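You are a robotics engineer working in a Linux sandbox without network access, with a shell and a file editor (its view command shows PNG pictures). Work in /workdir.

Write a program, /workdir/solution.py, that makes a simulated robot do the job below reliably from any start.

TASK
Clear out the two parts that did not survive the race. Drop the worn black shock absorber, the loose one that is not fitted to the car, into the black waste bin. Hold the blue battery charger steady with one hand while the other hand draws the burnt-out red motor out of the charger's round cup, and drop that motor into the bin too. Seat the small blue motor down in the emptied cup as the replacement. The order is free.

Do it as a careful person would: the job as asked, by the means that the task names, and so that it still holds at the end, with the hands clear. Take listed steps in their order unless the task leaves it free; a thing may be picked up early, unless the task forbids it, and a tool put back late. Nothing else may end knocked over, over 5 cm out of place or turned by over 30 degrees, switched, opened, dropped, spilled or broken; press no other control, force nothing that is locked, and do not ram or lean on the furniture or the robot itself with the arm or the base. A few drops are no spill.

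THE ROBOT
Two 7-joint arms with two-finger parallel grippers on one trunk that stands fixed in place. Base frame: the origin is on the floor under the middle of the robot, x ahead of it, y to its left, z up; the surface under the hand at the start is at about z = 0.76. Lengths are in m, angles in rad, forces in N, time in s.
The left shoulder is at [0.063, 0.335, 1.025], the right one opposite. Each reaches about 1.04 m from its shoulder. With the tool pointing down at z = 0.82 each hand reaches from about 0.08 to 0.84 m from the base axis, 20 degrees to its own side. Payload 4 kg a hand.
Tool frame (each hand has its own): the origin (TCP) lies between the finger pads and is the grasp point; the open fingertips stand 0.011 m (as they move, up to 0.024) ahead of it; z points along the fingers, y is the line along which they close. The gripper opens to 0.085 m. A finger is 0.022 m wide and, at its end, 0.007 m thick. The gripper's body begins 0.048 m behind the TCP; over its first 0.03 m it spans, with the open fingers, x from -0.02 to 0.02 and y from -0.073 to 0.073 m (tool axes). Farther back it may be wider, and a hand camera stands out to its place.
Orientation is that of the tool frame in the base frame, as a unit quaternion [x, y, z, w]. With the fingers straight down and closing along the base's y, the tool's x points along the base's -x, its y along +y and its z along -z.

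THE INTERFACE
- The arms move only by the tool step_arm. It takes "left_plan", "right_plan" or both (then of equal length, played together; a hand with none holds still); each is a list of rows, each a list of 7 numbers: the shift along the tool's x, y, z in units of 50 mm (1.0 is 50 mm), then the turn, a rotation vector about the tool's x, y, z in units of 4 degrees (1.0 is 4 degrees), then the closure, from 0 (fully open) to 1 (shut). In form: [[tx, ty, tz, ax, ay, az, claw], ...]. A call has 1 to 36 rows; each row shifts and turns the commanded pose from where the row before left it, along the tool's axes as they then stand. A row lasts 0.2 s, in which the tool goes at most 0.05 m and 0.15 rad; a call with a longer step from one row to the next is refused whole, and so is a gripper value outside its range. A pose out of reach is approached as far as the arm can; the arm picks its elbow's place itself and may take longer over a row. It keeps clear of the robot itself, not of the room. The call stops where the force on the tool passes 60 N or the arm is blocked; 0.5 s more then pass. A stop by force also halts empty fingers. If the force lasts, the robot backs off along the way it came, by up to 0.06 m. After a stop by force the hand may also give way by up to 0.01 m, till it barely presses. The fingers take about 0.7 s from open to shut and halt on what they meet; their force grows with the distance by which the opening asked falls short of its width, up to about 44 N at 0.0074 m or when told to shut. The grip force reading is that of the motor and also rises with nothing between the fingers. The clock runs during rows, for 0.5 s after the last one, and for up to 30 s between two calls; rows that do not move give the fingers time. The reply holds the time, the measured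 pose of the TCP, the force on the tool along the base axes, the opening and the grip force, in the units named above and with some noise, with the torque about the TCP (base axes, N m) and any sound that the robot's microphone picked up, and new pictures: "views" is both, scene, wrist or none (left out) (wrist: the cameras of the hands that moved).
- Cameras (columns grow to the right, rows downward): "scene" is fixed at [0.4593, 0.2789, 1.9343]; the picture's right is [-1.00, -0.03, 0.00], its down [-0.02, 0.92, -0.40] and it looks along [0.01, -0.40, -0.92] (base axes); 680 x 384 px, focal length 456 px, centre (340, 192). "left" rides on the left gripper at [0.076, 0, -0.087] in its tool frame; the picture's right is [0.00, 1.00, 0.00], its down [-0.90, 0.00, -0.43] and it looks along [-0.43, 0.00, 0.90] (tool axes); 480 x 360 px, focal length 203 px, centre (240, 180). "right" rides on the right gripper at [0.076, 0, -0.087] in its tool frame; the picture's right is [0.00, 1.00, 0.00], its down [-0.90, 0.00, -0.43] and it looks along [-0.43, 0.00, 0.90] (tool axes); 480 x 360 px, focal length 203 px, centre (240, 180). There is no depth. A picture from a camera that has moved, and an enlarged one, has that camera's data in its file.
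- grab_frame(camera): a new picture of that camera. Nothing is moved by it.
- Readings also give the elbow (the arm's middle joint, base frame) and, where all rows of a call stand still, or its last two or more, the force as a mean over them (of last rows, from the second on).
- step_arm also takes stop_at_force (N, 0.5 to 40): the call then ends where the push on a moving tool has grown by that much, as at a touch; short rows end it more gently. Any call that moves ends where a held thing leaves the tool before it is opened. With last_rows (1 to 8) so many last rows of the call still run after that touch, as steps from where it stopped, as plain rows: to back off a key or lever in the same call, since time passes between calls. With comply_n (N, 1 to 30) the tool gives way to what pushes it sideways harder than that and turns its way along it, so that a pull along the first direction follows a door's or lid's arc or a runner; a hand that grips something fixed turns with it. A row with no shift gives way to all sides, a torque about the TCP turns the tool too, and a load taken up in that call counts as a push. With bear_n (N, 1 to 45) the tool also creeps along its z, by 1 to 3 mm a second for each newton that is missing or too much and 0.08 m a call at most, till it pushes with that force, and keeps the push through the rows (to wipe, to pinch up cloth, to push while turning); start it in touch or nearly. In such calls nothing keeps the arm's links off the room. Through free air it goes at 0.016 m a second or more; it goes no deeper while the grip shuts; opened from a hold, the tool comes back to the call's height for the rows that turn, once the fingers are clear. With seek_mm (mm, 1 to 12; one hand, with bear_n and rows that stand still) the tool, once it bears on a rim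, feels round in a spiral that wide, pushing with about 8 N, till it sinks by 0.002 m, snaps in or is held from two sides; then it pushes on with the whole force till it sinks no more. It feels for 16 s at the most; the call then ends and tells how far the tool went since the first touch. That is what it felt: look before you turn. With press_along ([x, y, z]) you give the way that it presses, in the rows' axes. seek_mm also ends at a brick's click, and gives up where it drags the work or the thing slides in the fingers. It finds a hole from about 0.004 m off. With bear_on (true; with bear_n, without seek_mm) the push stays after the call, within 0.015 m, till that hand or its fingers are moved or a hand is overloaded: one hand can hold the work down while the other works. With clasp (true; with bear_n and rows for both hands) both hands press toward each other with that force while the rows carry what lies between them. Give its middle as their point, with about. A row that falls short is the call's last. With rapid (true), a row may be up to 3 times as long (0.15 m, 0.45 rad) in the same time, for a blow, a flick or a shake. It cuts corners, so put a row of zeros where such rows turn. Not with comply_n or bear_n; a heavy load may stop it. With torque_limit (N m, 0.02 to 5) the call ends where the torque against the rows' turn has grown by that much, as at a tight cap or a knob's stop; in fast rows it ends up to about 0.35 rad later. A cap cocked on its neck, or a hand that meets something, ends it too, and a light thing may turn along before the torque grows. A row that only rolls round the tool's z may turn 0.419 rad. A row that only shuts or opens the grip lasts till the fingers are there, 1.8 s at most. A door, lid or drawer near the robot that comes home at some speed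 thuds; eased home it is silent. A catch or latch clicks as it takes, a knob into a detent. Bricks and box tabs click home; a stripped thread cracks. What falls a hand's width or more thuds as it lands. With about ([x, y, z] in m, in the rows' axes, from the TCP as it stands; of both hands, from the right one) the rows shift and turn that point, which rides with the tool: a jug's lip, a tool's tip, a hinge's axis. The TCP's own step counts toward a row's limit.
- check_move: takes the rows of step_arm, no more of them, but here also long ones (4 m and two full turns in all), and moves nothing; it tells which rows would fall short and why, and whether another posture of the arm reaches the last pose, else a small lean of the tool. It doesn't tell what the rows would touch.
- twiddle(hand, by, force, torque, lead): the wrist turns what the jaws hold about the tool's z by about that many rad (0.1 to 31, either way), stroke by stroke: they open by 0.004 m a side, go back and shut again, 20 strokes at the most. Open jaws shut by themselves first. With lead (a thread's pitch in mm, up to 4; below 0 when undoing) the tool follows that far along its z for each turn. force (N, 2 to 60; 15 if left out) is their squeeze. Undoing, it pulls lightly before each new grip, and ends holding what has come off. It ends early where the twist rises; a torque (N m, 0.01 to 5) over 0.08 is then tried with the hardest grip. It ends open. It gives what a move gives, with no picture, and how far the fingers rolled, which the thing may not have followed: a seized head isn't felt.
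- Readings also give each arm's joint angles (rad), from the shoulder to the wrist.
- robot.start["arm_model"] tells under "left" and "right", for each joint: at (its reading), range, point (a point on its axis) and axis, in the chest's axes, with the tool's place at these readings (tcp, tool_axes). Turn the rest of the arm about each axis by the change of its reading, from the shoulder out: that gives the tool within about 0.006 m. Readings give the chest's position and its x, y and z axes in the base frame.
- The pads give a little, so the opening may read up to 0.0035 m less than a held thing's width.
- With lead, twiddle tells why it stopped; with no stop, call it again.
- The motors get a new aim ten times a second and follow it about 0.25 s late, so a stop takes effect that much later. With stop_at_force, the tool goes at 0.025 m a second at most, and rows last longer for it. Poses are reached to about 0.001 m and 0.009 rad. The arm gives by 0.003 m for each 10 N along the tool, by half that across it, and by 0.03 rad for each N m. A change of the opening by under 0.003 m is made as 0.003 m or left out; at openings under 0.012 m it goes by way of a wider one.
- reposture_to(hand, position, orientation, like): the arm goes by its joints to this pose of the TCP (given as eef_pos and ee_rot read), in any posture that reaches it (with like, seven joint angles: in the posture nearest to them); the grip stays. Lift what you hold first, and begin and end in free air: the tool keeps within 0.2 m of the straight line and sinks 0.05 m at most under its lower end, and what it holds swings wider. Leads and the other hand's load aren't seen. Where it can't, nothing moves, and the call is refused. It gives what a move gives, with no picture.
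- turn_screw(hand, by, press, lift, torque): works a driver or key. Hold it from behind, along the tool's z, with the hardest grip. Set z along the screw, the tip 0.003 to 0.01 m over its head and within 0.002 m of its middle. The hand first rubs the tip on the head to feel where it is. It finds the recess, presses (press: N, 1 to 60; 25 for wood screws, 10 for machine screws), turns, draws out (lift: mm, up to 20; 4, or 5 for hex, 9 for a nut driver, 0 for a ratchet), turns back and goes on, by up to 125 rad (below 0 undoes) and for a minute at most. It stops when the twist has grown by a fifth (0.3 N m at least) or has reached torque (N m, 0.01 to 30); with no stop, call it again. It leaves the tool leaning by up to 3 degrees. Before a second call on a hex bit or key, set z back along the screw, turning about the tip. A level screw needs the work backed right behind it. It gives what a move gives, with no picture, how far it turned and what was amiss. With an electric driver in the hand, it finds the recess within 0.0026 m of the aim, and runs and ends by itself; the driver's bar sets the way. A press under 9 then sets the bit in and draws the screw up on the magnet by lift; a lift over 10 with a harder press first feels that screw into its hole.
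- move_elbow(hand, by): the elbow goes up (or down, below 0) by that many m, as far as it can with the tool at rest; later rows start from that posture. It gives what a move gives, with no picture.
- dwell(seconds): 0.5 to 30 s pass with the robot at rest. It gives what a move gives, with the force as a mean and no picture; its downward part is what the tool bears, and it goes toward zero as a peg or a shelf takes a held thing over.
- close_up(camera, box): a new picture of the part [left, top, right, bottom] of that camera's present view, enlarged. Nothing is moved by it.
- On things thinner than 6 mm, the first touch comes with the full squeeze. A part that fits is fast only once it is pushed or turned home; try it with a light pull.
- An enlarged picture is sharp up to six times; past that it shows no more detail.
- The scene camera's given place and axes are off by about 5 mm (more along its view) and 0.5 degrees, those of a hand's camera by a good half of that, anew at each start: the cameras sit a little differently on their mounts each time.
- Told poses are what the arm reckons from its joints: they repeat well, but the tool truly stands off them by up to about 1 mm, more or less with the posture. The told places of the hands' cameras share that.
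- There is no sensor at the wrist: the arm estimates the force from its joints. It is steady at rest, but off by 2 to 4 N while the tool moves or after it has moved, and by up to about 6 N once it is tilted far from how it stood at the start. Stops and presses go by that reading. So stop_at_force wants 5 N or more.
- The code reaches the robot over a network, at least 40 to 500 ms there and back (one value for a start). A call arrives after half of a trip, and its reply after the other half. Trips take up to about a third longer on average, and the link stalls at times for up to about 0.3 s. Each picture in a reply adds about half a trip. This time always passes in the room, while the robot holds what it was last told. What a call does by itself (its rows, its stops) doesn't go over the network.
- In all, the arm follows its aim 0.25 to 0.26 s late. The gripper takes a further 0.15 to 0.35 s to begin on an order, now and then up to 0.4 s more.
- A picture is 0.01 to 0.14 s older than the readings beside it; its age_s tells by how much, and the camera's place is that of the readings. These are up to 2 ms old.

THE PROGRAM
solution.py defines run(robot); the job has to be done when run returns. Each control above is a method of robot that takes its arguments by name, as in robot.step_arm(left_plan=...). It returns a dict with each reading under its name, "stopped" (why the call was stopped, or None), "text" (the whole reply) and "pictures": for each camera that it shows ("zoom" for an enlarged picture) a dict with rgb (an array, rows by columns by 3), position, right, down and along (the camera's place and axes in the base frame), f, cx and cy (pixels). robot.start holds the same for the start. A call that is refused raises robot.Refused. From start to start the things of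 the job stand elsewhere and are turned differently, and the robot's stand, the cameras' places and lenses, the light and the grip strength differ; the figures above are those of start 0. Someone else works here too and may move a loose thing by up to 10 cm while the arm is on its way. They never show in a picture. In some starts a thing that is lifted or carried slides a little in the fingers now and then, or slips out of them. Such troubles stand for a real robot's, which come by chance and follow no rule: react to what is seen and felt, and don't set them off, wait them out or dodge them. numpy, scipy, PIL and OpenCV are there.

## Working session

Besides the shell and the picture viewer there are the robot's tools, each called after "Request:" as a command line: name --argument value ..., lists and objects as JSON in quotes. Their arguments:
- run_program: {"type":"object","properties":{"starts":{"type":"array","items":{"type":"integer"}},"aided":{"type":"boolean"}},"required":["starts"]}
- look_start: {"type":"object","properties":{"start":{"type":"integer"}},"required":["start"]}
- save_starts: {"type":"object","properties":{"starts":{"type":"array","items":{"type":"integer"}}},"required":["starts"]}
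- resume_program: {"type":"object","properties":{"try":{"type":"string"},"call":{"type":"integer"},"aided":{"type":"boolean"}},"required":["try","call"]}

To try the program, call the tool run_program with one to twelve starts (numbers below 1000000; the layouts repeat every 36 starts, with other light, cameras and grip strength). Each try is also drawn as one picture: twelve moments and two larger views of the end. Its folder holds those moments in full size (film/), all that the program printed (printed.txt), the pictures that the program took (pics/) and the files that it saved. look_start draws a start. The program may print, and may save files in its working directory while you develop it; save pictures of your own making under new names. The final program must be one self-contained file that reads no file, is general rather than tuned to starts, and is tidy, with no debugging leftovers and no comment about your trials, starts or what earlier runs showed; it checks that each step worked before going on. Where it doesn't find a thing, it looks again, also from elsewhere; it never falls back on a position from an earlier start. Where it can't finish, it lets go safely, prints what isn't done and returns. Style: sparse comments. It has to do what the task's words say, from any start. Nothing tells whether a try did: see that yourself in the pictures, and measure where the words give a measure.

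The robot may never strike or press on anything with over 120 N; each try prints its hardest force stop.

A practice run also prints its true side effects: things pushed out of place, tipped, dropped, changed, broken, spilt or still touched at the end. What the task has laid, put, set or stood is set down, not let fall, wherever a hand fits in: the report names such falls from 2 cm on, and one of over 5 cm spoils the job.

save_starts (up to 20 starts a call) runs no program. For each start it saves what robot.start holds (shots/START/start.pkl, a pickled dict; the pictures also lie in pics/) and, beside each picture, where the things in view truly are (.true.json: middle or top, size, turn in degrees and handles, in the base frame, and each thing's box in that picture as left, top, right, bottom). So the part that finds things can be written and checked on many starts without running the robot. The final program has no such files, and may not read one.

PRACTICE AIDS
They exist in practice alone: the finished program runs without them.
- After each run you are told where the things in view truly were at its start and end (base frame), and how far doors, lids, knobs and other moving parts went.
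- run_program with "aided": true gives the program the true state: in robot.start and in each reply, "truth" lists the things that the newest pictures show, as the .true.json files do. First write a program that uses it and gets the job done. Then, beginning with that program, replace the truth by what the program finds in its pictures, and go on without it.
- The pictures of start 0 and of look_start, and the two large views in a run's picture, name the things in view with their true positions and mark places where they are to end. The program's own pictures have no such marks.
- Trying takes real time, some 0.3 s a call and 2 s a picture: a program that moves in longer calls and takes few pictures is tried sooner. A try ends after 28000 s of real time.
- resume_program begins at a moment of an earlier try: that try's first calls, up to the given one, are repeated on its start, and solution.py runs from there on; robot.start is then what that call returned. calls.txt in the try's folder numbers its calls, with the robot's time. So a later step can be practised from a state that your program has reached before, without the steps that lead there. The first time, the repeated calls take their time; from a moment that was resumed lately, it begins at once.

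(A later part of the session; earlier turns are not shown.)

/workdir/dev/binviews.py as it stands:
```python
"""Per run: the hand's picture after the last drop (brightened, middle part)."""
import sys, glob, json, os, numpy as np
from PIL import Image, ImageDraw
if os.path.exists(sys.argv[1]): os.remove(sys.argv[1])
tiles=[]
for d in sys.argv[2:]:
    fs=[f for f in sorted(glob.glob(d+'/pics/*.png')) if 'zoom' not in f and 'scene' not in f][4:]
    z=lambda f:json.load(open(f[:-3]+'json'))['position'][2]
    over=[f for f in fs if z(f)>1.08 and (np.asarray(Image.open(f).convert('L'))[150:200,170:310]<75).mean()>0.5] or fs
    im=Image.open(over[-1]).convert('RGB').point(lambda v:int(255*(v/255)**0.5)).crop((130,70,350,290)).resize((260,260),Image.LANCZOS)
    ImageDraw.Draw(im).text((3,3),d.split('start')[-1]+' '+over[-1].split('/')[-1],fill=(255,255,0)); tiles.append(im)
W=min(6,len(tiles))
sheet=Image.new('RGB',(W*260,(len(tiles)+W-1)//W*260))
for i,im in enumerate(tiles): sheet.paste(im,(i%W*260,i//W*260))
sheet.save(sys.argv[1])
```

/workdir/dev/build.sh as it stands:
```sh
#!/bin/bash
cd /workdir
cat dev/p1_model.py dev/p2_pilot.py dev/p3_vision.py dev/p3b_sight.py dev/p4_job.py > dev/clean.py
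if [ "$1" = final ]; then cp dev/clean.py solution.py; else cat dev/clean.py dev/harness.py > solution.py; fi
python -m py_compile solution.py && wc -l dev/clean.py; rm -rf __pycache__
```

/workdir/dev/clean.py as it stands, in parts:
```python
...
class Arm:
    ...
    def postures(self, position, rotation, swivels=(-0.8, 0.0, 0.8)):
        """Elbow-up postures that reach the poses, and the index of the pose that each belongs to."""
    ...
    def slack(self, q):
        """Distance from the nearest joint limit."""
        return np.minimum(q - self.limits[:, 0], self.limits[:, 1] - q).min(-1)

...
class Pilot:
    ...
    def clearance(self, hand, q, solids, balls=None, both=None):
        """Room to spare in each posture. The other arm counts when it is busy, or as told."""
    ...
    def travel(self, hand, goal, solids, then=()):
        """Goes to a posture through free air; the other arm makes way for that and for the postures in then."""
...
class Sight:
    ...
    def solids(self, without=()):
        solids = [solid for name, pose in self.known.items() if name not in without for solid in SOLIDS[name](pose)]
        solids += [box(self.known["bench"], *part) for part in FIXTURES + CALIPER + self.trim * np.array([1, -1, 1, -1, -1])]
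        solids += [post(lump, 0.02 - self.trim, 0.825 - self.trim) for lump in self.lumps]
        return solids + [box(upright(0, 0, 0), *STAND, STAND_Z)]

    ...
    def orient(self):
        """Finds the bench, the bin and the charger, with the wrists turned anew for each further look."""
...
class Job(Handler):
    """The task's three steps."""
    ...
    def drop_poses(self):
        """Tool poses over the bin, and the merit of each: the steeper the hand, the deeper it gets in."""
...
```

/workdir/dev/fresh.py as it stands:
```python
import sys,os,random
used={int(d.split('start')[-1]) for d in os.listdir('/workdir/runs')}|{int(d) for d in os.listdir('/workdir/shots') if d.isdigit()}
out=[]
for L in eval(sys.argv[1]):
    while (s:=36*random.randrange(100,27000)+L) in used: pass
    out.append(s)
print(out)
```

Request:
run_program --starts '[529812,760971,35934,544833,361668,822435,202374,187113,665196,602343,479622,44097]'

```text
start 529812: the program ran to its end; ended at 191 s after 98 calls; force stops 0; side effects: none; picture: runs/081_start529812/film.png
truly, at the start (base frame, m): shock absorber middle [0.834, -0.078, 0.781], turned -90.0 degrees; waste bin middle [0.415, -0.238, 0.895], turned -76.0 degrees; battery charger middle [0.609, 0.106, 0.79], turned -174.0 degrees; electric motor middle [0.552, 0.121, 0.829], turned -174.0 degrees; electric motor middle [0.864, 0.167, 0.8], turned -70.0 degrees; charger motor cup top [0.552, 0.121, 0.802], turned -174.0 degrees
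truly, at the end (base frame, m): waste bin middle [0.415, -0.238, 0.895], turned -76.0 degrees; battery charger middle [0.609, 0.106, 0.79], turned -173.0 degrees; electric motor middle [0.376, -0.222, 0.782], turned -121.0 degrees; electric motor middle [0.553, 0.122, 0.829], turned -74.0 degrees; charger motor cup top [0.552, 0.121, 0.802], turned -173.0 degrees; motor shaft middle [0.553, 0.122, 0.836], turned to -0.0 degrees (shut 0.0, open 360.0); charger mode dial middle [0.648, 0.165, 0.81], turned to 0.0 degrees (shut 0.0, open 120.0); charger start key middle [0.598, 0.16, 0.802], slid to -0.0 (shut 0.0, open 0.002); front right car wheel middle [0.656, -0.177, 0.793], turned to -0.0 degrees (shut 0.0, open 360.0); front suspension arm middle [0.651, -0.212, 0.782], turned to -0.0 degrees (shut 0.0, open 6.0); battery charger cord middle [0.539, -0.021, 0.789]; charger plug middle [0.626, -0.013, 0.781], turned -89.0 degrees; front suspension arm middle [0.645, -0.291, 0.782], turned to -0.0 degrees (shut 0.0, open 6.0)
truly, parts that move: charger mode dial turns from 0 (shut) to 120 (open) degrees: 0 at the start, 0 to 0 on the way, 0 at the end; motor shaft turns from 0 (shut) to 360 (open) degrees: -0 at the start, -0 to -0 on the way, -0 at the end; front right car wheel turns from 0 (shut) to 360 (open) degrees: -0 at the start, -0 to -0 on the way, -0 at the end; motor shaft turns from 0 (shut) to 360 (open) degrees: -0 at the start, -0 to -0 on the way, -0 at the end; charger start key slides from 0 (shut) to 2 (open) mm: -0 at the start, -0 to -0 on the way, -0 at the end; motor shaft turns from 0 (shut) to 360 (open) degrees: -0 at the start, -0 to -0 on the way, -0 at the end; front left car wheel turns from 0 (shut) to 360 (open) degrees: -0 at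 the start, -0 to -0 on the way, -0 at the end; front suspension arm turns from 0 (shut) to 6 (open) degrees: -0 at the start, -0 to -0 on the way, -0 at the end
Done: the shock absorber and the red motor are in the bin, and the blue motor is in the cup.

start 760971: the program ran to its end; ended at 239 s after 111 calls; force stops 0; side effects: none; picture: runs/081_start760971/film.png
truly, at the start (base frame, m): shock absorber middle [0.834, -0.178, 0.781], turned -90.0 degrees; waste bin middle [0.277, -0.16, 0.895], turned 97.0 degrees; battery charger middle [0.579, 0.053, 0.79], turned -103.0 degrees; electric motor middle [0.545, 0.004, 0.829], turned -103.0 degrees; electric motor middle [0.811, 0.057, 0.8], turned -14.0 degrees; charger motor cup top [0.545, 0.004, 0.802], turned -103.0 degrees
truly, at the end (base frame, m): waste bin middle [0.278, -0.161, 0.895], turned 97.0 degrees; battery charger middle [0.579, 0.053, 0.79], turned -103.0 degrees; electric motor middle [0.545, 0.005, 0.829], turned -44.0 degrees; charger motor cup top [0.545, 0.004, 0.802], turned -103.0 degrees; motor shaft middle [0.545, 0.005, 0.836], turned to 0.0 degrees (shut 0.0, open 360.0); charger mode dial middle [0.537, 0.109, 0.81], turned to 0.0 degrees (shut 0.0, open 120.0); upper washers drawer middle [0.93, 0.219, 1.008], slid to 0.0 (shut 0.0, open 0.125); charger start key middle [0.524, 0.061, 0.802], slid to -0.0 (shut 0.0, open 0.002); upper wheel nuts drawer middle [0.93, 0.316, 1.008], slid to 0.0 (shut 0.0, open 0.125); battery pack middle [0.505, -0.67, 0.771], turned -94.0 degrees; oil bottle cap middle [0.755, -0.63, 0.863], turned -90.0 degrees; lower washers drawer middle [0.93, 0.219, 0.935], slid to 0.0 (shut 0.0, open 0.125); battery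 pack middle [0.575, -0.66, 0.771], turned -87.0 degrees; sponge middle [0.59, 0.28, 0.776]
truly, parts that move: lower washers drawer slides from 0 (shut) to 125 (open) mm: 0 at the start, 0 to 0 on the way, 0 at the end; motor shaft turns from 0 (shut) to 360 (open) degrees: 0 at the start, 0 to 0.4 on the way, 0 at the end; upper washers drawer slides from 0 (shut) to 125 (open) mm: 0 at the start, 0 to 0 on the way, 0 at the end; upper bearings drawer slides from 0 (shut) to 125 (open) mm: 0 at the start, 0 to 0 on the way, 0 at the end; lower bearings drawer slides from 0 (shut) to 125 (open) mm: 0 at the start, 0 to 0 on the way, 0 at the end; charger mode dial turns from 0 (shut) to 120 (open) degrees: 0 at the start, 0 to 0 on the way, 0 at the end; charger start key slides from 0 (shut) to 2 (open) mm: -0 at the start, -0 to -0 on the way, -0 at the end; motor shaft turns from 0 (shut) to 360 (open) degrees: -0 at the start, -0 to -0 on the way, 0 at the end
Done: the shock absorber and the red motor are in the bin, and the blue motor is in the cup.

start 35934: the program ran to its end; ended at 179 s after 95 calls; force stops 0; side effects: none; picture: runs/081_start35934/film.png
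truly, at the start (base frame, m): shock absorber middle [0.884, -0.128, 0.781], turned -90.0 degrees; waste bin middle [0.437, -0.133, 0.895], turned 53.0 degrees; battery charger middle [0.708, 0.027, 0.79], turned 95.0 degrees; electric motor middle [0.725, 0.084, 0.829], turned 95.0 degrees; electric motor middle [0.865, 0.17, 0.8], turned -91.0 degrees; charger motor cup top [0.725, 0.083, 0.802], turned 95.0 degrees
truly, at the end (base frame, m): shock absorber middle [0.474, -0.123, 0.772], turned -98.0 degrees; waste bin middle [0.437, -0.133, 0.895], turned 53.0 degrees; battery charger middle [0.708, 0.027, 0.79], turned 95.0 degrees; electric motor middle [0.437, -0.132, 0.791], turned 100.0 degrees; electric motor middle [0.724, 0.083, 0.829], turned -101.0 degrees; charger motor cup top [0.725, 0.083, 0.802], turned 95.0 degrees; motor shaft middle [0.724, 0.083, 0.836], turned to -0.0 degrees (shut 0.0, open 360.0); battery charger cord middle [0.733, 0.034, 0.808]; charger start key middle [0.762, 0.037, 0.802], slid to -0.0 (shut 0.0, open 0.002)
truly, parts that move: front left car wheel turns from 0 (shut) to 360 (open) degrees: -0 at the start, -0 to -0 on the way, -0 at the end; front suspension arm turns from 0 (shut) to 6 (open) degrees: -0 at the start, -0 to -0 on the way, -0 at the end; front suspension arm turns from 0 (shut) to 6 (open) degrees: -0 at the start, -0 to -0 on the way, -0 at the end; right steering hub turns from -18 (shut) to 18 (open) degrees: -0 at the start, -0 to -0 on the way, -0 at the end; front right car wheel turns from 0 (shut) to 360 (open) degrees: -0 at the start, -0 to -0 on the way, -0 at the end; charger mode dial turns from 0 (shut) to 120 (open) degrees: 0 at the start, 0 to 0 on the way, 0 at the end; charger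 start key slides from 0 (shut) to 2 (open) mm: -0 at the start, -0 to -0 on the way, -0 at the end; front suspension arm turns from 0 (shut) to 6 (open) degrees: -0 at the start, -0 to -0 on the way, -0 at the end
Done: the shock absorber and the red motor are in the bin, and the blue motor is in the cup.

start 544833: the program ran to its end; ended at 177 s after 97 calls; force stops 0; side effects: none; picture: runs/081_start544833/film.png
truly, at the start (base frame, m): shock absorber middle [0.884, -0.128, 0.781], turned -90.0 degrees; waste bin middle [0.378, -0.165, 0.895], turned 120.0 degrees; battery charger middle [0.643, -0.013, 0.79], turned -180.0 degrees; electric motor middle [0.588, 0.009, 0.829], turned -180.0 degrees; electric motor middle [0.932, 0.083, 0.8], turned -95.0 degrees; charger motor cup top [0.588, 0.009, 0.802], turned -180.0 degrees
truly, at the end (base frame, m): shock absorber middle [0.372, -0.158, 0.772], turned -29.0 degrees; waste bin middle [0.378, -0.165, 0.895], turned 120.0 degrees; battery charger middle [0.643, -0.013, 0.79], turned -180.0 degrees; electric motor middle [0.369, -0.1, 0.791], turned -162.0 degrees; electric motor middle [0.588, 0.009, 0.829], turned -114.0 degrees; charger motor cup top [0.588, 0.009, 0.802], turned -180.0 degrees; motor shaft middle [0.588, 0.009, 0.836], turned to 0.0 degrees (shut 0.0, open 360.0); upper wheel nuts drawer middle [0.98, 0.366, 1.008], slid to 0.0 (shut 0.0, open 0.125); upper washers drawer middle [0.98, 0.269, 1.008], slid to 0.0 (shut 0.0, open 0.125); charger plug middle [0.607, -0.157, 0.781], turned -90.0 degrees; sponge middle [0.64, 0.33, 0.776]; drive pins drawer middle [0.98, 0.463, 1.008], slid to 0.0 (shut 0.0, open 0.125); battery charger cord middle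 [0.536, -0.135, 0.778]; front right car wheel middle [0.706, -0.227, 0.793], turned to -0.0 degrees (shut 0.0, open 360.0); right steering hub middle [0.709, -0.243, 0.792], turned to -0.0 degrees (shut -18.0, open 18.0); paint brush middle [0.55, 0.34, 0.768], turned -90.0 degrees
truly, parts that move: charger mode dial turns from 0 (shut) to 120 (open) degrees: 0 at the start, 0 to 0 on the way, 0 at the end; front right car wheel turns from 0 (shut) to 360 (open) degrees: -0 at the start, -0 to -0 on the way, -0 at the end; front suspension arm turns from 0 (shut) to 6 (open) degrees: -0 at the start, -0 to -0 on the way, -0 at the end; charger start key slides from 0 (shut) to 2 (open) mm: -0 at the start, -0 to -0 on the way, -0 at the end; right steering hub turns from -18 (shut) to 18 (open) degrees: -0 at the start, -0 to -0 on the way, -0 at the end; motor shaft turns from 0 (shut) to 360 (open) degrees: 0 at the start, 0 to 0.1 on the way, 0 at the end; front suspension arm turns from 0 (shut) to 6 (open) degrees: -0 at the start, -0 to -0 on the way, -0 at the end; front suspension arm turns from 0 (shut) to 6 (open) degrees: -0 at the start, -0 to -0 on the way, -0 at the end
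Done: the shock absorber and the red motor are in the bin, and the blue motor is in the cup.

start 361668: the program ran to its end; ended at 196 s after 101 calls; force stops 0; side effects: none; picture: runs/081_start361668/film.png
truly, at the start (base frame, m): shock absorber middle [0.834, -0.028, 0.781], turned -90.0 degrees; waste bin middle [0.331, -0.09, 0.895], turned -64.0 degrees; battery charger middle [0.615, 0.166, 0.79], turned -79.0 degrees; electric motor middle [0.604, 0.108, 0.829], turned -79.0 degrees; electric motor middle [0.877, 0.256, 0.8], turned -117.0 degrees; charger motor cup top [0.604, 0.108, 0.802], turned -79.0 degrees
truly, at the end (base frame, m): waste bin middle [0.331, -0.09, 0.895], turned -64.0 degrees; battery charger middle [0.615, 0.166, 0.79], turned -79.0 degrees; electric motor middle [0.605, 0.109, 0.829], turned -92.0 degrees; charger motor cup top [0.604, 0.108, 0.802], turned -79.0 degrees
truly, parts that move: motor shaft turns from 0 (shut) to 360 (open) degrees: -0 at the start, -2.4 to -0 on the way, 0 at the end; motor shaft turns from 0 (shut) to 360 (open) degrees: -0 at the start, -0 to -0 on the way, -0 at the end; motor shaft turns from 0 (shut) to 360 (open) degrees: -0 at the start, -0 to -0 on the way, -0 at the end; charger mode dial turns from 0 (shut) to 120 (open) degrees: 0 at the start, 0 to 0 on the way, 0 at the end; charger start key slides from 0 (shut) to 2 (open) mm: -0 at the start, -0 to -0 on the way, -0 at the end; lower washers drawer slides from 0 (shut) to 125 (open) mm: 0 at the start, 0 to 0 on the way, 0 at the end; upper bearings drawer slides from 0 (shut) to 125 (open) mm: 0 at the start, 0 to 0 on the way, 0 at the end; front right car wheel turns from 0 (shut) to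 360 (open) degrees: -0 at the start, -0 to -0 on the way, -0 at the end
Done: the shock absorber and the red motor are in the bin, and the blue motor is in the cup.

start 822435: the program ran to its end; ended at 209 s after 114 calls; force stops 0; side effects: none; picture: runs/081_start822435/film.png
truly, at the start (base frame, m): shock absorber middle [0.783, -0.101, 0.769], turned 3.0 degrees; waste bin middle [0.408, -0.281, 0.895], turned 65.0 degrees; battery charger middle [0.508, 0.066, 0.79], turned -38.0 degrees; electric motor middle [0.537, 0.014, 0.829], turned -38.0 degrees; electric motor middle [0.919, 0.164, 0.8], turned -56.0 degrees; charger motor cup top [0.537, 0.014, 0.802], turned -38.0 degrees; charger mode dial middle [0.439, 0.052, 0.81], turned to 0.0 degrees (shut 0.0, open 120.0); charger start key middle [0.478, 0.02, 0.802], slid to -0.0 (shut 0.0, open 0.002)
truly, at the end (base frame, m): waste bin middle [0.408, -0.281, 0.895], turned 65.0 degrees; battery charger middle [0.508, 0.066, 0.79], turned -38.0 degrees; electric motor middle [0.536, 0.015, 0.829], turned -80.0 degrees; charger motor cup top [0.537, 0.015, 0.802], turned -38.0 degrees; motor shaft middle [0.536, 0.015, 0.836], turned to 0.0 degrees (shut 0.0, open 360.0); charger mode dial middle [0.439, 0.052, 0.81], turned to 0.0 degrees (shut 0.0, open 120.0); upper washers drawer middle [0.93, 0.319, 1.008], slid to 0.0 (shut 0.0, open 0.125); charger start key middle [0.478, 0.02, 0.802], slid to -0.0 (shut 0.0, open 0.002); battery charger cord middle [0.701, 0.066, 0.79]; battery pack middle [0.505, -0.57, 0.771], turned -94.0 degrees
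truly, parts that move: charger mode dial turns from 0 (shut) to 120 (open) degrees: 0 at the start, 0 to 0 on the way, 0 at the end; charger start key slides from 0 (shut) to 2 (open) mm: -0 at the start, -0 to -0 on the way, -0 at the end; motor shaft turns from 0 (shut) to 360 (open) degrees: -0 at the start, -0 to -0 on the way, 0 at the end; front right car wheel turns from 0 (shut) to 360 (open) degrees: -0 at the start, -0 to -0 on the way, -0 at the end; front suspension arm turns from 0 (shut) to 6 (open) degrees: -0 at the start, -0 to -0 on the way, -0 at the end; front left car wheel turns from 0 (shut) to 360 (open) degrees: -0 at the start, -0 to -0 on the way, -0 at the end; spur gear turns from 0 (shut) to 360 (open) degrees: -0 at the start, -0 to -0 on the way, -0 at the end; right steering hub turns from -18 (shut) to 18 (open) degrees: -0 at the start, -0 to -0 on the way, -0 at the end
Done: the shock absorber and the red motor are in the bin, and the blue motor is in the cup.

start 202374: the program ran to its end; ended at 253 s after 134 calls; force stops 0; side effects: none; picture: runs/081_start202374/film.png
truly, at the start (base frame, m): shock absorber middle [0.834, -0.128, 0.781], turned -90.0 degrees; waste bin middle [0.358, -0.274, 0.895], turned -86.0 degrees; battery charger middle [0.563, 0.13, 0.79], turned 172.0 degrees; electric motor middle [0.512, 0.159, 0.829], turned 172.0 degrees; electric motor middle [0.865, 0.134, 0.8], turned 163.0 degrees; charger motor cup top [0.512, 0.159, 0.802], turned 172.0 degrees
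truly, at the end (base frame, m): shock absorber middle [0.347, -0.322, 0.772], turned 98.0 degrees; waste bin middle [0.358, -0.274, 0.895], turned -86.0 degrees; battery charger middle [0.563, 0.13, 0.79], turned 172.0 degrees; electric motor middle [0.346, -0.225, 0.782], turned -177.0 degrees; electric motor middle [0.512, 0.159, 0.829], turned 154.0 degrees; motor shaft middle [0.512, 0.159, 0.836], turned to -0.0 degrees (shut 0.0, open 360.0); charger mode dial middle [0.615, 0.177, 0.81], turned to 0.0 degrees (shut 0.0, open 120.0); charger start key middle [0.566, 0.185, 0.802], slid to -0.0 (shut 0.0, open 0.002); upper washers drawer middle [0.93, 0.269, 1.008], slid to 0.0 (shut 0.0, open 0.125); charger plug middle [0.516, -0.006, 0.781], turned -87.0 degrees
truly, parts that move: charger mode dial turns from 0 (shut) to 120 (open) degrees: 0 at the start, 0 to 0 on the way, 0 at the end; motor shaft turns from 0 (shut) to 360 (open) degrees: 0 at the start, 0 to 0 on the way, -0 at the end; upper wheel nuts drawer slides from 0 (shut) to 125 (open) mm: 0 at the start, 0 to 0 on the way, 0 at the end; upper washers drawer slides from 0 (shut) to 125 (open) mm: 0 at the start, 0 to 0 on the way, 0 at the end; drive pins drawer slides from 0 (shut) to 125 (open) mm: 0 at the start, 0 to 0 on the way, 0 at the end; lower washers drawer slides from 0 (shut) to 125 (open) mm: 0 at the start, 0 to 0 on the way, 0 at the end; lower wheel nuts drawer slides from 0 (shut) to 125 (open) mm: 0 at the start, 0 to 0 on the way, 0 at the end; upper bearings drawer slides from 0 (shut) to 125 (open) mm: 0 at the start, 0 to 0 on the way, 0 at the end
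Done: the shock absorber and the red motor are in the bin, and the blue motor is in the cup.

start 187113: the program ran to its end; ended at 198 s after 105 calls; force stops 0; side effects: none; picture: runs/081_start187113/film.png
truly, at the start (base frame, m): shock absorber middle [0.834, 0.022, 0.781], turned -90.0 degrees; waste bin middle [0.359, -0.08, 0.895], turned -9.0 degrees; battery charger middle [0.635, 0.143, 0.79], turned -113.0 degrees; electric motor middle [0.593, 0.101, 0.829], turned -113.0 degrees; electric motor middle [0.859, 0.222, 0.8], turned 38.0 degrees; charger motor cup top [0.593, 0.101, 0.802], turned -113.0 degrees
truly, at the end (base frame, m): waste bin middle [0.316, -0.114, 0.895], turned -8.0 degrees; battery charger middle [0.635, 0.143, 0.79], turned -113.0 degrees; electric motor middle [0.282, -0.144, 0.782], turned 141.0 degrees; electric motor middle [0.594, 0.103, 0.829], turned 23.0 degrees; charger motor cup top [0.593, 0.101, 0.802], turned -113.0 degrees; upper washers drawer middle [0.93, 0.419, 1.008], slid to 0.0 (shut 0.0, open 0.125); upper wheel nuts drawer middle [0.93, 0.516, 1.008], slid to 0.0 (shut 0.0, open 0.125); charger mode dial middle [0.603, 0.206, 0.81], turned to 0.0 degrees (shut 0.0, open 120.0); lower washers drawer middle [0.93, 0.419, 0.935], slid to 0.0 (shut 0.0, open 0.125); motor shaft middle [0.594, 0.103, 0.836], turned to 0.0 degrees (shut 0.0, open 360.0); charger start key middle [0.583, 0.16, 0.802], slid to -0.0 (shut 0.0, open 0.002); lower wheel nuts drawer middle [0.93, 0.516, 0.935], slid to 0.0 (shut 0.0, open 0.125)
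truly, parts that move: charger mode dial turns from 0 (shut) to 120 (open) degrees: 0 at the start, 0 to 0 on the way, 0 at the end; front right car wheel turns from 0 (shut) to 360 (open) degrees: -0 at the start, -0 to -0 on the way, -0 at the end; motor shaft turns from 0 (shut) to 360 (open) degrees: 0 at the start, 0 to 0 on the way, 0 at the end; charger start key slides from 0 (shut) to 2 (open) mm: -0 at the start, -0 to -0 on the way, -0 at the end; motor shaft turns from 0 (shut) to 360 (open) degrees: 0 at the start, 0 to 0 on the way, 0 at the end; motor shaft turns from 0 (shut) to 360 (open) degrees: 0 at the start, 0 to 0 on the way, 0 at the end; front suspension arm turns from 0 (shut) to 6 (open) degrees: -0 at the start, -0 to -0 on the way, -0 at the end; rear right car wheel turns from 0 (shut) to 360 (open) degrees: -0 at the start, -0 to -0 on the way, -0 at the end
Done: the shock absorber and the red motor are in the bin, and the blue motor is in the cup.

start 665196: the program ran to its end; ended at 191 s after 100 calls; force stops 0; side effects: none; picture: runs/081_start665196/film.png
truly, at the start (base frame, m): shock absorber middle [0.834, -0.078, 0.781], turned -90.0 degrees; waste bin middle [0.34, -0.255, 0.895], turned 80.0 degrees; battery charger middle [0.45, 0.149, 0.79], turned -157.0 degrees; electric motor middle [0.391, 0.147, 0.829], turned -157.0 degrees; electric motor middle [0.789, 0.151, 0.8], turned -26.0 degrees; charger motor cup top [0.391, 0.147, 0.802], turned -157.0 degrees
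truly, at the end (base frame, m): waste bin middle [0.34, -0.255, 0.895], turned 80.0 degrees; battery charger middle [0.45, 0.149, 0.79], turned -157.0 degrees; electric motor middle [0.325, -0.258, 0.782], turned -148.0 degrees; electric motor middle [0.393, 0.148, 0.829], turned -112.0 degrees; charger motor cup top [0.391, 0.147, 0.802], turned -157.0 degrees; motor shaft middle [0.393, 0.148, 0.836], turned to 0.0 degrees (shut 0.0, open 360.0); front right car wheel middle [0.656, -0.177, 0.793], turned to -0.0 degrees (shut 0.0, open 360.0); charger mode dial middle [0.47, 0.216, 0.81], turned to 0.0 degrees (shut 0.0, open 120.0); front suspension arm middle [0.651, -0.212, 0.782], turned to -0.0 degrees (shut 0.0, open 6.0); upper washers drawer middle [0.93, 0.319, 1.008], slid to 0.0 (shut 0.0, open 0.125); charger start key middle [0.424, 0.197, 0.802], slid to -0.0 (shut 0.0, open 0.002); front suspension arm middle [0.645, -0.291, 0.782], turned to -0.0 degrees (shut 0.0, open 6.0)
truly, parts that move: lower washers drawer slides from 0 (shut) to 125 (open) mm: 0 at the start, 0 to 0 on the way, 0 at the end; upper washers drawer slides from 0 (shut) to 125 (open) mm: 0 at the start, 0 to 0 on the way, 0 at the end; upper bearings drawer slides from 0 (shut) to 125 (open) mm: 0 at the start, 0 to 0 on the way, 0 at the end; lower bearings drawer slides from 0 (shut) to 125 (open) mm: 0 at the start, 0 to 0 on the way, 0 at the end; lower wheel nuts drawer slides from 0 (shut) to 125 (open) mm: 0 at the start, 0 to 0 on the way, 0 at the end; motor shaft turns from 0 (shut) to 360 (open) degrees: -0 at the start, -0 to -0 on the way, 0 at the end; charger mode dial turns from 0 (shut) to 120 (open) degrees: 0 at the start, 0 to 0 on the way, 0 at the end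; charger start key slides from 0 (shut) to 2 (open) mm: -0 at the start, -0 to -0 on the way, -0 at the end
Done: the shock absorber and the red motor are in the bin, and the blue motor is in the cup.

start 602343: the program ran to its end; ended at 214 s after 114 calls; force stops 0; side effects: none; picture: runs/081_start602343/film.png
truly, at the start (base frame, m): shock absorber middle [0.884, -0.028, 0.781], turned -90.0 degrees; waste bin middle [0.431, -0.204, 0.895], turned -77.0 degrees; battery charger middle [0.701, 0.114, 0.79], turned 93.0 degrees; electric motor middle [0.719, 0.17, 0.829], turned 93.0 degrees; electric motor middle [0.992, 0.262, 0.8], turned 7.0 degrees; charger motor cup top [0.72, 0.17, 0.802], turned 93.0 degrees; kitchen scale tare button middle [0.284, -0.555, 0.779], slid to -0.0 (shut 0.0, open 0.002)
truly, at the end (base frame, m): shock absorber middle [0.476, -0.25, 0.772], turned 65.0 degrees; waste bin middle [0.432, -0.203, 0.895], turned -77.0 degrees; battery charger middle [0.7, 0.114, 0.79], turned 93.0 degrees; electric motor middle [0.455, -0.163, 0.782], turned 152.0 degrees; electric motor middle [0.72, 0.168, 0.829], turned 28.0 degrees; motor shaft middle [0.72, 0.168, 0.836], turned to -0.0 degrees (shut 0.0, open 360.0); battery charger cord middle [0.722, 0.13, 0.806]; charger mode dial middle [0.757, 0.072, 0.81], turned to 0.0 degrees (shut 0.0, open 120.0); charger start key middle [0.755, 0.122, 0.802], slid to -0.0 (shut 0.0, open 0.002)
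truly, parts that move: kitchen scale tare button slides from 0 (shut) to 2 (open) mm: -0 at the start, -0 to -0 on the way, -0 at the end; charger mode dial turns from 0 (shut) to 120 (open) degrees: 0 at the start, 0 to 0 on the way, 0 at the end; motor shaft turns from 0 (shut) to 360 (open) degrees: 0 at the start, 0 to 0 on the way, 0 at the end; charger start key slides from 0 (shut) to 2 (open) mm: -0 at the start, -0 to -0 on the way, -0 at the end; motor shaft turns from 0 (shut) to 360 (open) degrees: 0 at the start, 0 to 0 on the way, 0 at the end; front right car wheel turns from 0 (shut) to 360 (open) degrees: -0 at the start, -0 to -0 on the way, -0 at the end; right steering hub turns from -18 (shut) to 18 (open) degrees: -0 at the start, -0 to -0 on the way, -0 at the end; motor shaft turns from 0 (shut) to 360 (open) degrees: 0 at the start, -0.4 to 0 on the way, -0 at the end
Done: the shock absorber and the red motor are in the bin, and the blue motor is in the cup.

start 479622: the program ran to its end; ended at 197 s after 100 calls; force stops 0; side effects: none; picture: runs/081_start479622/film.png
truly, at the start (base frame, m): shock absorber middle [0.834, -0.078, 0.781], turned -90.0 degrees; waste bin middle [0.397, -0.27, 0.895], turned 154.0 degrees; battery charger middle [0.47, 0.085, 0.79], turned 131.0 degrees; electric motor middle [0.45, 0.141, 0.829], turned 131.0 degrees; electric motor middle [0.779, 0.108, 0.8], turned -148.0 degrees; charger motor cup top [0.45, 0.141, 0.802], turned 131.0 degrees
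truly, at the end (base frame, m): shock absorber middle [0.395, -0.302, 0.771], turned -75.0 degrees; waste bin middle [0.397, -0.27, 0.895], turned 154.0 degrees; battery charger middle [0.47, 0.085, 0.79], turned 131.0 degrees; electric motor middle [0.357, -0.229, 0.782], turned -143.0 degrees; electric motor middle [0.45, 0.139, 0.829], turned -143.0 degrees; charger motor cup top [0.45, 0.141, 0.802], turned 131.0 degrees; motor shaft middle [0.45, 0.139, 0.836], turned to -0.0 degrees (shut 0.0, open 360.0); charger mode dial middle [0.54, 0.087, 0.81], turned to 0.0 degrees (shut 0.0, open 120.0); charger start key middle [0.508, 0.125, 0.802], slid to -0.0 (shut 0.0, open 0.002); front right car wheel middle [0.656, -0.177, 0.793], turned to -0.0 degrees (shut 0.0, open 360.0); front suspension arm middle [0.651, -0.212, 0.782], turned to -0.0 degrees (shut 0.0, open 6.0); upper washers drawer middle [0.93, 0.319, 1.008], slid to 0.0 (shut 0.0, open 0.125); front suspension arm middle [0.645, -0.291, 0.782], turned to -0.0 degrees (shut 0.0, open 6.0); front left car wheel middle [0.644, -0.326, 0.793], turned to -0.0 degrees (shut 0.0, open 360.0)
truly, parts that move: lower washers drawer slides from 0 (shut) to 125 (open) mm: 0 at the start, 0 to 0 on the way, 0 at the end; motor shaft turns from 0 (shut) to 360 (open) degrees: -0 at the start, -0 to -0 on the way, -0 at the end; charger mode dial turns from 0 (shut) to 120 (open) degrees: 0 at the start, 0 to 0 on the way, 0 at the end; charger start key slides from 0 (shut) to 2 (open) mm: -0 at the start, -0 to -0 on the way, -0 at the end; motor shaft turns from 0 (shut) to 360 (open) degrees: -0 at the start, -0 to -0 on the way, -0 at the end; motor shaft turns from 0 (shut) to 360 (open) degrees: 0 at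 the start, 0 to 0 on the way, 0 at the end; front right car wheel turns from 0 (shut) to 360 (open) degrees: -0 at the start, -0 to -0 on the way, -0 at the end; front suspension arm turns from 0 (shut) to 6 (open) degrees: -0 at the start, -0 to -0 on the way, -0 at the end
Done: the shock absorber and the red motor are in the bin, and the blue motor is in the cup.

start 44097: the program ran to its end; ended at 188 s after 94 calls; force stops 0; side effects: none; picture: runs/081_start44097/film.png
truly, at the start (base frame, m): shock absorber middle [0.834, -0.028, 0.781], turned -90.0 degrees; waste bin middle [0.314, -0.182, 0.895], turned 78.0 degrees; battery charger middle [0.532, 0.23, 0.79], turned -179.0 degrees; electric motor middle [0.477, 0.251, 0.829], turned -179.0 degrees; electric motor middle [0.775, 0.134, 0.8], turned -98.0 degrees; charger motor cup top [0.477, 0.251, 0.802], turned -179.0 degrees
truly, at the end (base frame, m): shock absorber middle [0.319, -0.195, 0.772], turned -72.0 degrees; waste bin middle [0.314, -0.182, 0.895], turned 78.0 degrees; battery charger middle [0.532, 0.23, 0.79], turned -179.0 degrees; electric motor middle [0.344, -0.161, 0.791], turned 169.0 degrees; electric motor middle [0.478, 0.251, 0.829], turned -123.0 degrees; charger motor cup top [0.477, 0.251, 0.802], turned -179.0 degrees; spray bottle trigger middle [0.835, -0.472, 0.985], turned to -0.0 degrees (shut 0.0, open 20.0); oil bottle cap middle [0.755, -0.48, 0.863], turned -90.0 degrees; drive pins drawer middle [0.93, 0.563, 1.008], slid to 0.0 (shut 0.0, open 0.125); upper wheel nuts drawer middle [0.93, 0.466, 1.008], slid to 0.0 (shut 0.0, open 0.125); upper screws drawer middle [0.93, 0.66, 1.008], slid to 0.0 (shut 0.0, open 0.125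); upper washers drawer middle [0.93, 0.369, 1.008], slid to 0.0 (shut 0.0, open 0.125); measuring cup middle [0.67, -0.475, 0.79], turned -90.0 degrees; battery pack middle [0.575, -0.51, 0.771], turned -87.0 degrees; shocks drawer middle [0.93, 0.563, 0.935], slid to 0.0 (shut 0.0, open 0.125); shock oil bottle middle [0.755, -0.48, 0.814], turned -90.0 degrees
truly, parts that move: motor shaft turns from 0 (shut) to 360 (open) degrees: 0 at the start, 0 to 0 on the way, 0 at the end; charger mode dial turns from 0 (shut) to 120 (open) degrees: 0 at the start, 0 to 0 on the way, 0 at the end; charger start key slides from 0 (shut) to 2 (open) mm: -0 at the start, -0 to -0 on the way, -0 at the end; motor shaft turns from 0 (shut) to 360 (open) degrees: 0 at the start, 0 to 0 on the way, 0 at the end; motor shaft turns from 0 (shut) to 360 (open) degrees: 0 at the start, 0 to 0 on the way, 0 at the end; front right car wheel turns from 0 (shut) to 360 (open) degrees: -0 at the start, -0 to -0 on the way, -0 at the end; right steering hub turns from -18 (shut) to 18 (open) degrees: -0 at the start, -0 to -0 on the way, -0 at the end; front suspension arm turns from 0 (shut) to 6 (open) degrees: -0 at the start, -0 to -0 on the way, -0 at the end
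Done: the shock absorber and the red motor are in the bin, and the blue motor is in the cup.
```

```bash
cd /workdir/runs; python ../dev/binviews.py /workdir/v/x.png 081_start{529812,760971,361668,822435,187113,665196} 076_start{846694,852925,877849}; for d in 081_*; do echo -n "${d#081_start}:$(grep -c dwell $d/calls.txt) "; done; echo; ls 081_start187113/pics | grep scene.png; python - <<'E'
from PIL import Image, ImageDraw
import glob
fs=sorted(glob.glob('081_start187113/film/*.png'))
S=Image.new('RGB',(400*4,250*3))
for k,f in enumerate(fs):
    im=Image.open(f).convert('RGB').resize((400,250)); ImageDraw.Draw(im).text((3,3),f.split('/')[-1],fill=(255,255,0)); S.paste(im,((k%4)*400,(k//4)*250))
S.save('/workdir/v/a.png')
E
```

```text
187113:0 202374:1 35934:0 361668:0 44097:0 479622:0 529812:0 544833:0 602343:0 665196:0 760971:0 822435:0 
000_scene.png
001_scene.png
061_scene.png
091_scene.png
```

View /workdir/v/x.png

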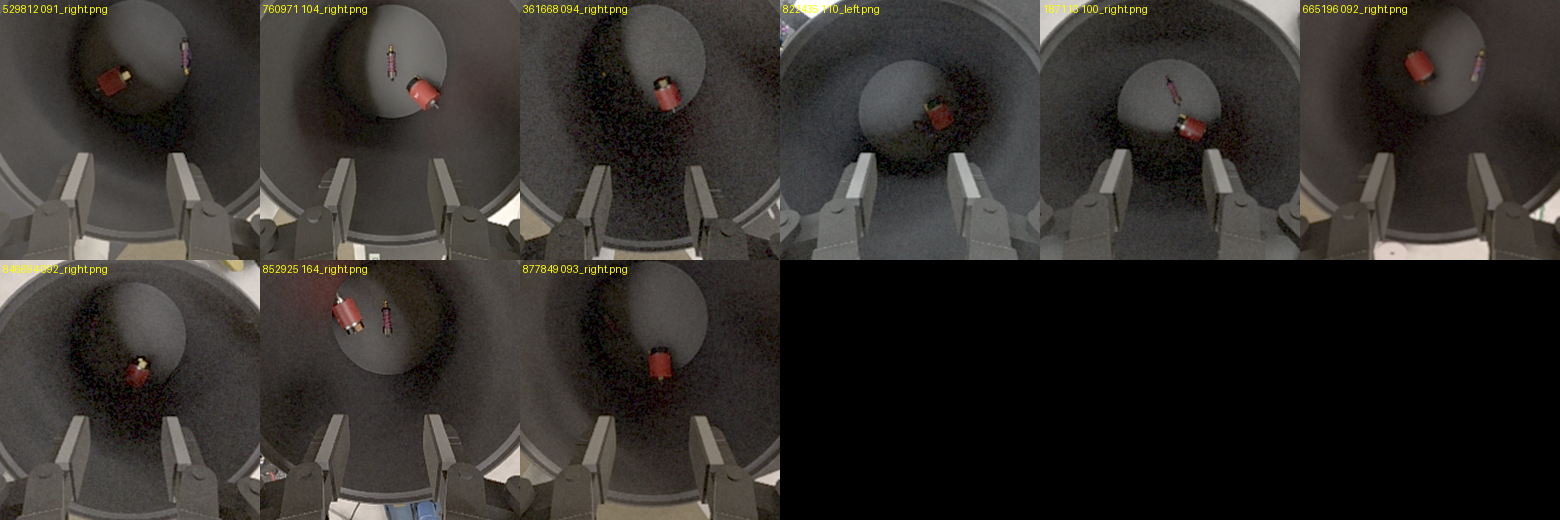

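View /workdir/v/a.png

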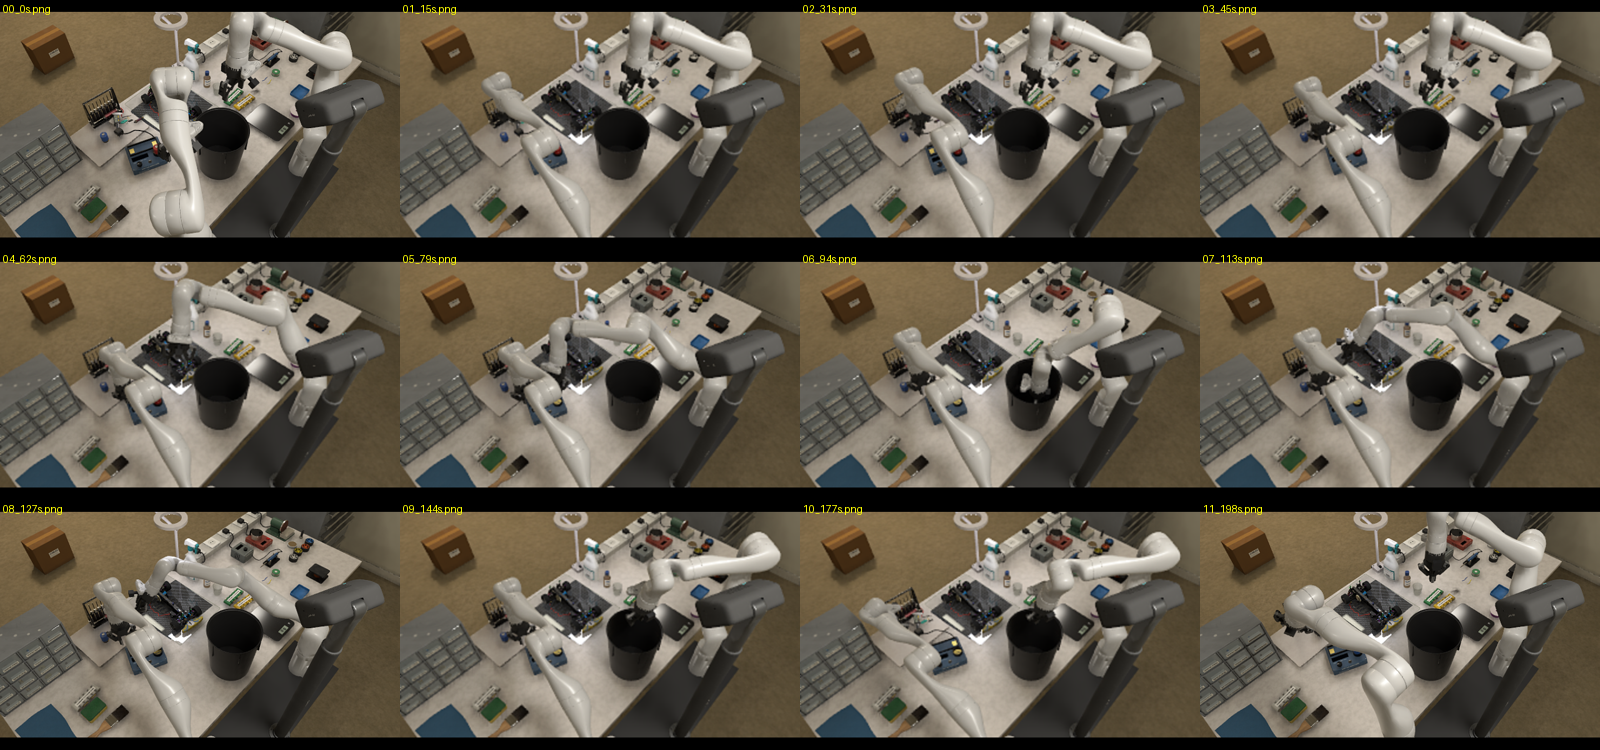

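```bash
cd /workdir/runs; python - <<'E'
import glob,cv2,numpy as np
rows=[]
for d,n in (('081_start361668','094'),('076_start846694','092'),('076_start877849','093'),('081_start822435','110')):
    fs=sorted(f for f in glob.glob(d+'/pics/*.png') if 'scene' not in f and 'zoom' not in f)
    k=[i for i,f in enumerate(fs) if f.split('/')[-1].startswith(n)][0]
    t=[]
    for f in fs[k-1:k+1]:
        im=cv2.GaussianBlur(cv2.imread(f).astype(np.float32),(0,0),1.0)[60:200,170:310]
        im=np.clip(im/45,0,1)**0.8*255
        im=cv2.resize(im.astype(np.uint8),(400,400),interpolation=cv2.INTER_CUBIC); cv2.putText(im,d[-6:]+' '+f.split('/')[-1],(3,14),0,0.5,(0,255,255)); t.append(im)
    rows.append(np.vstack(t))
cv2.imwrite('/workdir/v/a.png',np.hstack(rows))
E
```

```text
(no output)
```

View /workdir/v/a.png

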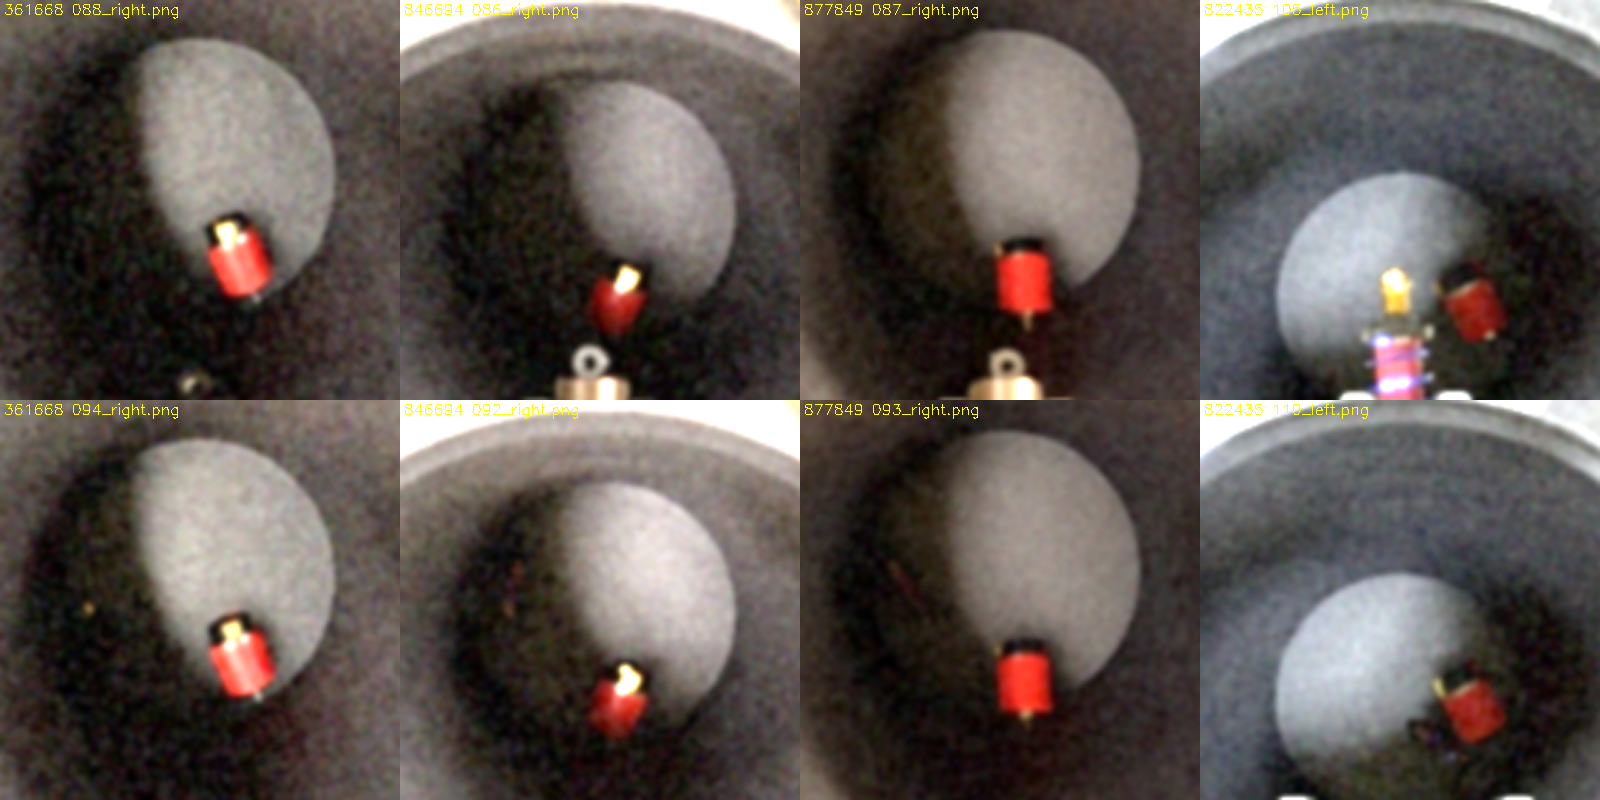

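```bash
cd /workdir; cp dev/clean.py solution.py; cat >> solution.py <<'E'
def run(robot):
    job = Job(robot); sight = job.sight; pilot = job.pilot
    sight.orient()
    hand = "right"
    position, rotation, merit = job.drop_poses()
    q, index = pilot.arms[hand].postures(position, rotation, (0.0,))
    ok = (pilot.clearance(hand, q, sight.solids(), both=False) > 0.005) & (pilot.arms[hand].slack(q) > 0.15)
    pilot.travel(hand, q[ok][np.argmax(merit[index[ok]])], sight.solids())
    for r in (robot.grab_frame(camera=hand), robot.close_up(camera=hand, box=[160, 60, 320, 180])):
        print([(t["name"], t.get("centre")) for t in r["truth"] if t["name"] in ("shock absorber", "electric motor", "waste bin")])
E
wc -l runs/081_start361668/calls.txt
```

```text
101 runs/081_start361668/calls.txt
```

Request:
resume_program --try "081_start361668" --call 101 --aided true

```text
start 361668: the program ran to its end; ended at 211 s after 6 calls; force stops 0; side effects: none; picture: runs/082_start361668/film.png
truly, at the start (base frame, m): shock absorber middle [0.834, -0.028, 0.781], turned -90.0 degrees; waste bin middle [0.331, -0.09, 0.895], turned -64.0 degrees; battery charger middle [0.615, 0.166, 0.79], turned -79.0 degrees; electric motor middle [0.604, 0.108, 0.829], turned -79.0 degrees; electric motor middle [0.877, 0.256, 0.8], turned -117.0 degrees; charger motor cup top [0.604, 0.108, 0.802], turned -79.0 degrees
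truly, at the end (base frame, m): shock absorber middle [0.258, -0.084, 0.772], turned 96.0 degrees; waste bin middle [0.331, -0.09, 0.895], turned -64.0 degrees; battery charger middle [0.615, 0.166, 0.79], turned -79.0 degrees; electric motor middle [0.337, -0.141, 0.782], turned 173.0 degrees; electric motor middle [0.605, 0.109, 0.829], turned -92.0 degrees; charger motor cup top [0.604, 0.108, 0.802], turned -79.0 degrees; motor shaft middle [0.336, -0.147, 0.782], turned to -2.4 degrees (shut 0.0, open 360.0); charger start key middle [0.562, 0.15, 0.802], slid to -0.0 (shut 0.0, open 0.002); front right car wheel middle [0.656, -0.127, 0.793], turned to -0.0 degrees (shut 0.0, open 360.0)
truly, parts that move: charger mode dial turns from 0 (shut) to 120 (open) degrees: 0 at the start, 0 to 0 on the way, 0 at the end; lower washers drawer slides from 0 (shut) to 125 (open) mm: 0 at the start, 0 to 0 on the way, 0 at the end; upper bearings drawer slides from 0 (shut) to 125 (open) mm: 0 at the start, 0 to 0 on the way, 0 at the end; upper washers drawer slides from 0 (shut) to 125 (open) mm: 0 at the start, 0 to 0 on the way, 0 at the end; lower bearings drawer slides from 0 (shut) to 125 (open) mm: 0 at the start, 0 to 0 on the way, 0 at the end; front right car wheel turns from 0 (shut) to 360 (open) degrees: -0 at the start, -0 to -0 on the way, -0 at the end; front suspension arm turns from 0 (shut) to 6 (open) degrees: -0 at the start, -0 to -0 on the way, -0 at the end; upper wheel nuts drawer slides from 0 (shut) to 125 (open) mm: 0 at the start, 0 to 0 on the way, 0 at the end
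[('shock absorber', [0.258, -0.084, 0.772]), ('waste bin', [0.331, -0.09, 0.895]), ('electric motor', [0.337, -0.141, 0.782]), ('electric motor', [0.605, 0.109, 0.829])]
[('shock absorber', [0.258, -0.084, 0.772]), ('waste bin', [0.331, -0.09, 0.895]), ('electric motor', [0.337, -0.141, 0.782]), ('electric motor', [0.605, 0.109, 0.829])]
```

```bash
cd /workdir; dev/build.sh final; cmp solution.py dev/final_081.py && echo same; python dev/fresh.py 'range(2,36,3)'; python dev/fresh.py 'range(1,36,3)'
```

```text
1982 dev/clean.py
same
[25418, 438269, 311336, 931763, 92858, 358793, 965432, 370427, 881162, 778925, 275828, 149111]
[555769, 889240, 48031, 677134, 507937, 129076, 781327, 305698, 503809, 900856, 281335, 299878]
```

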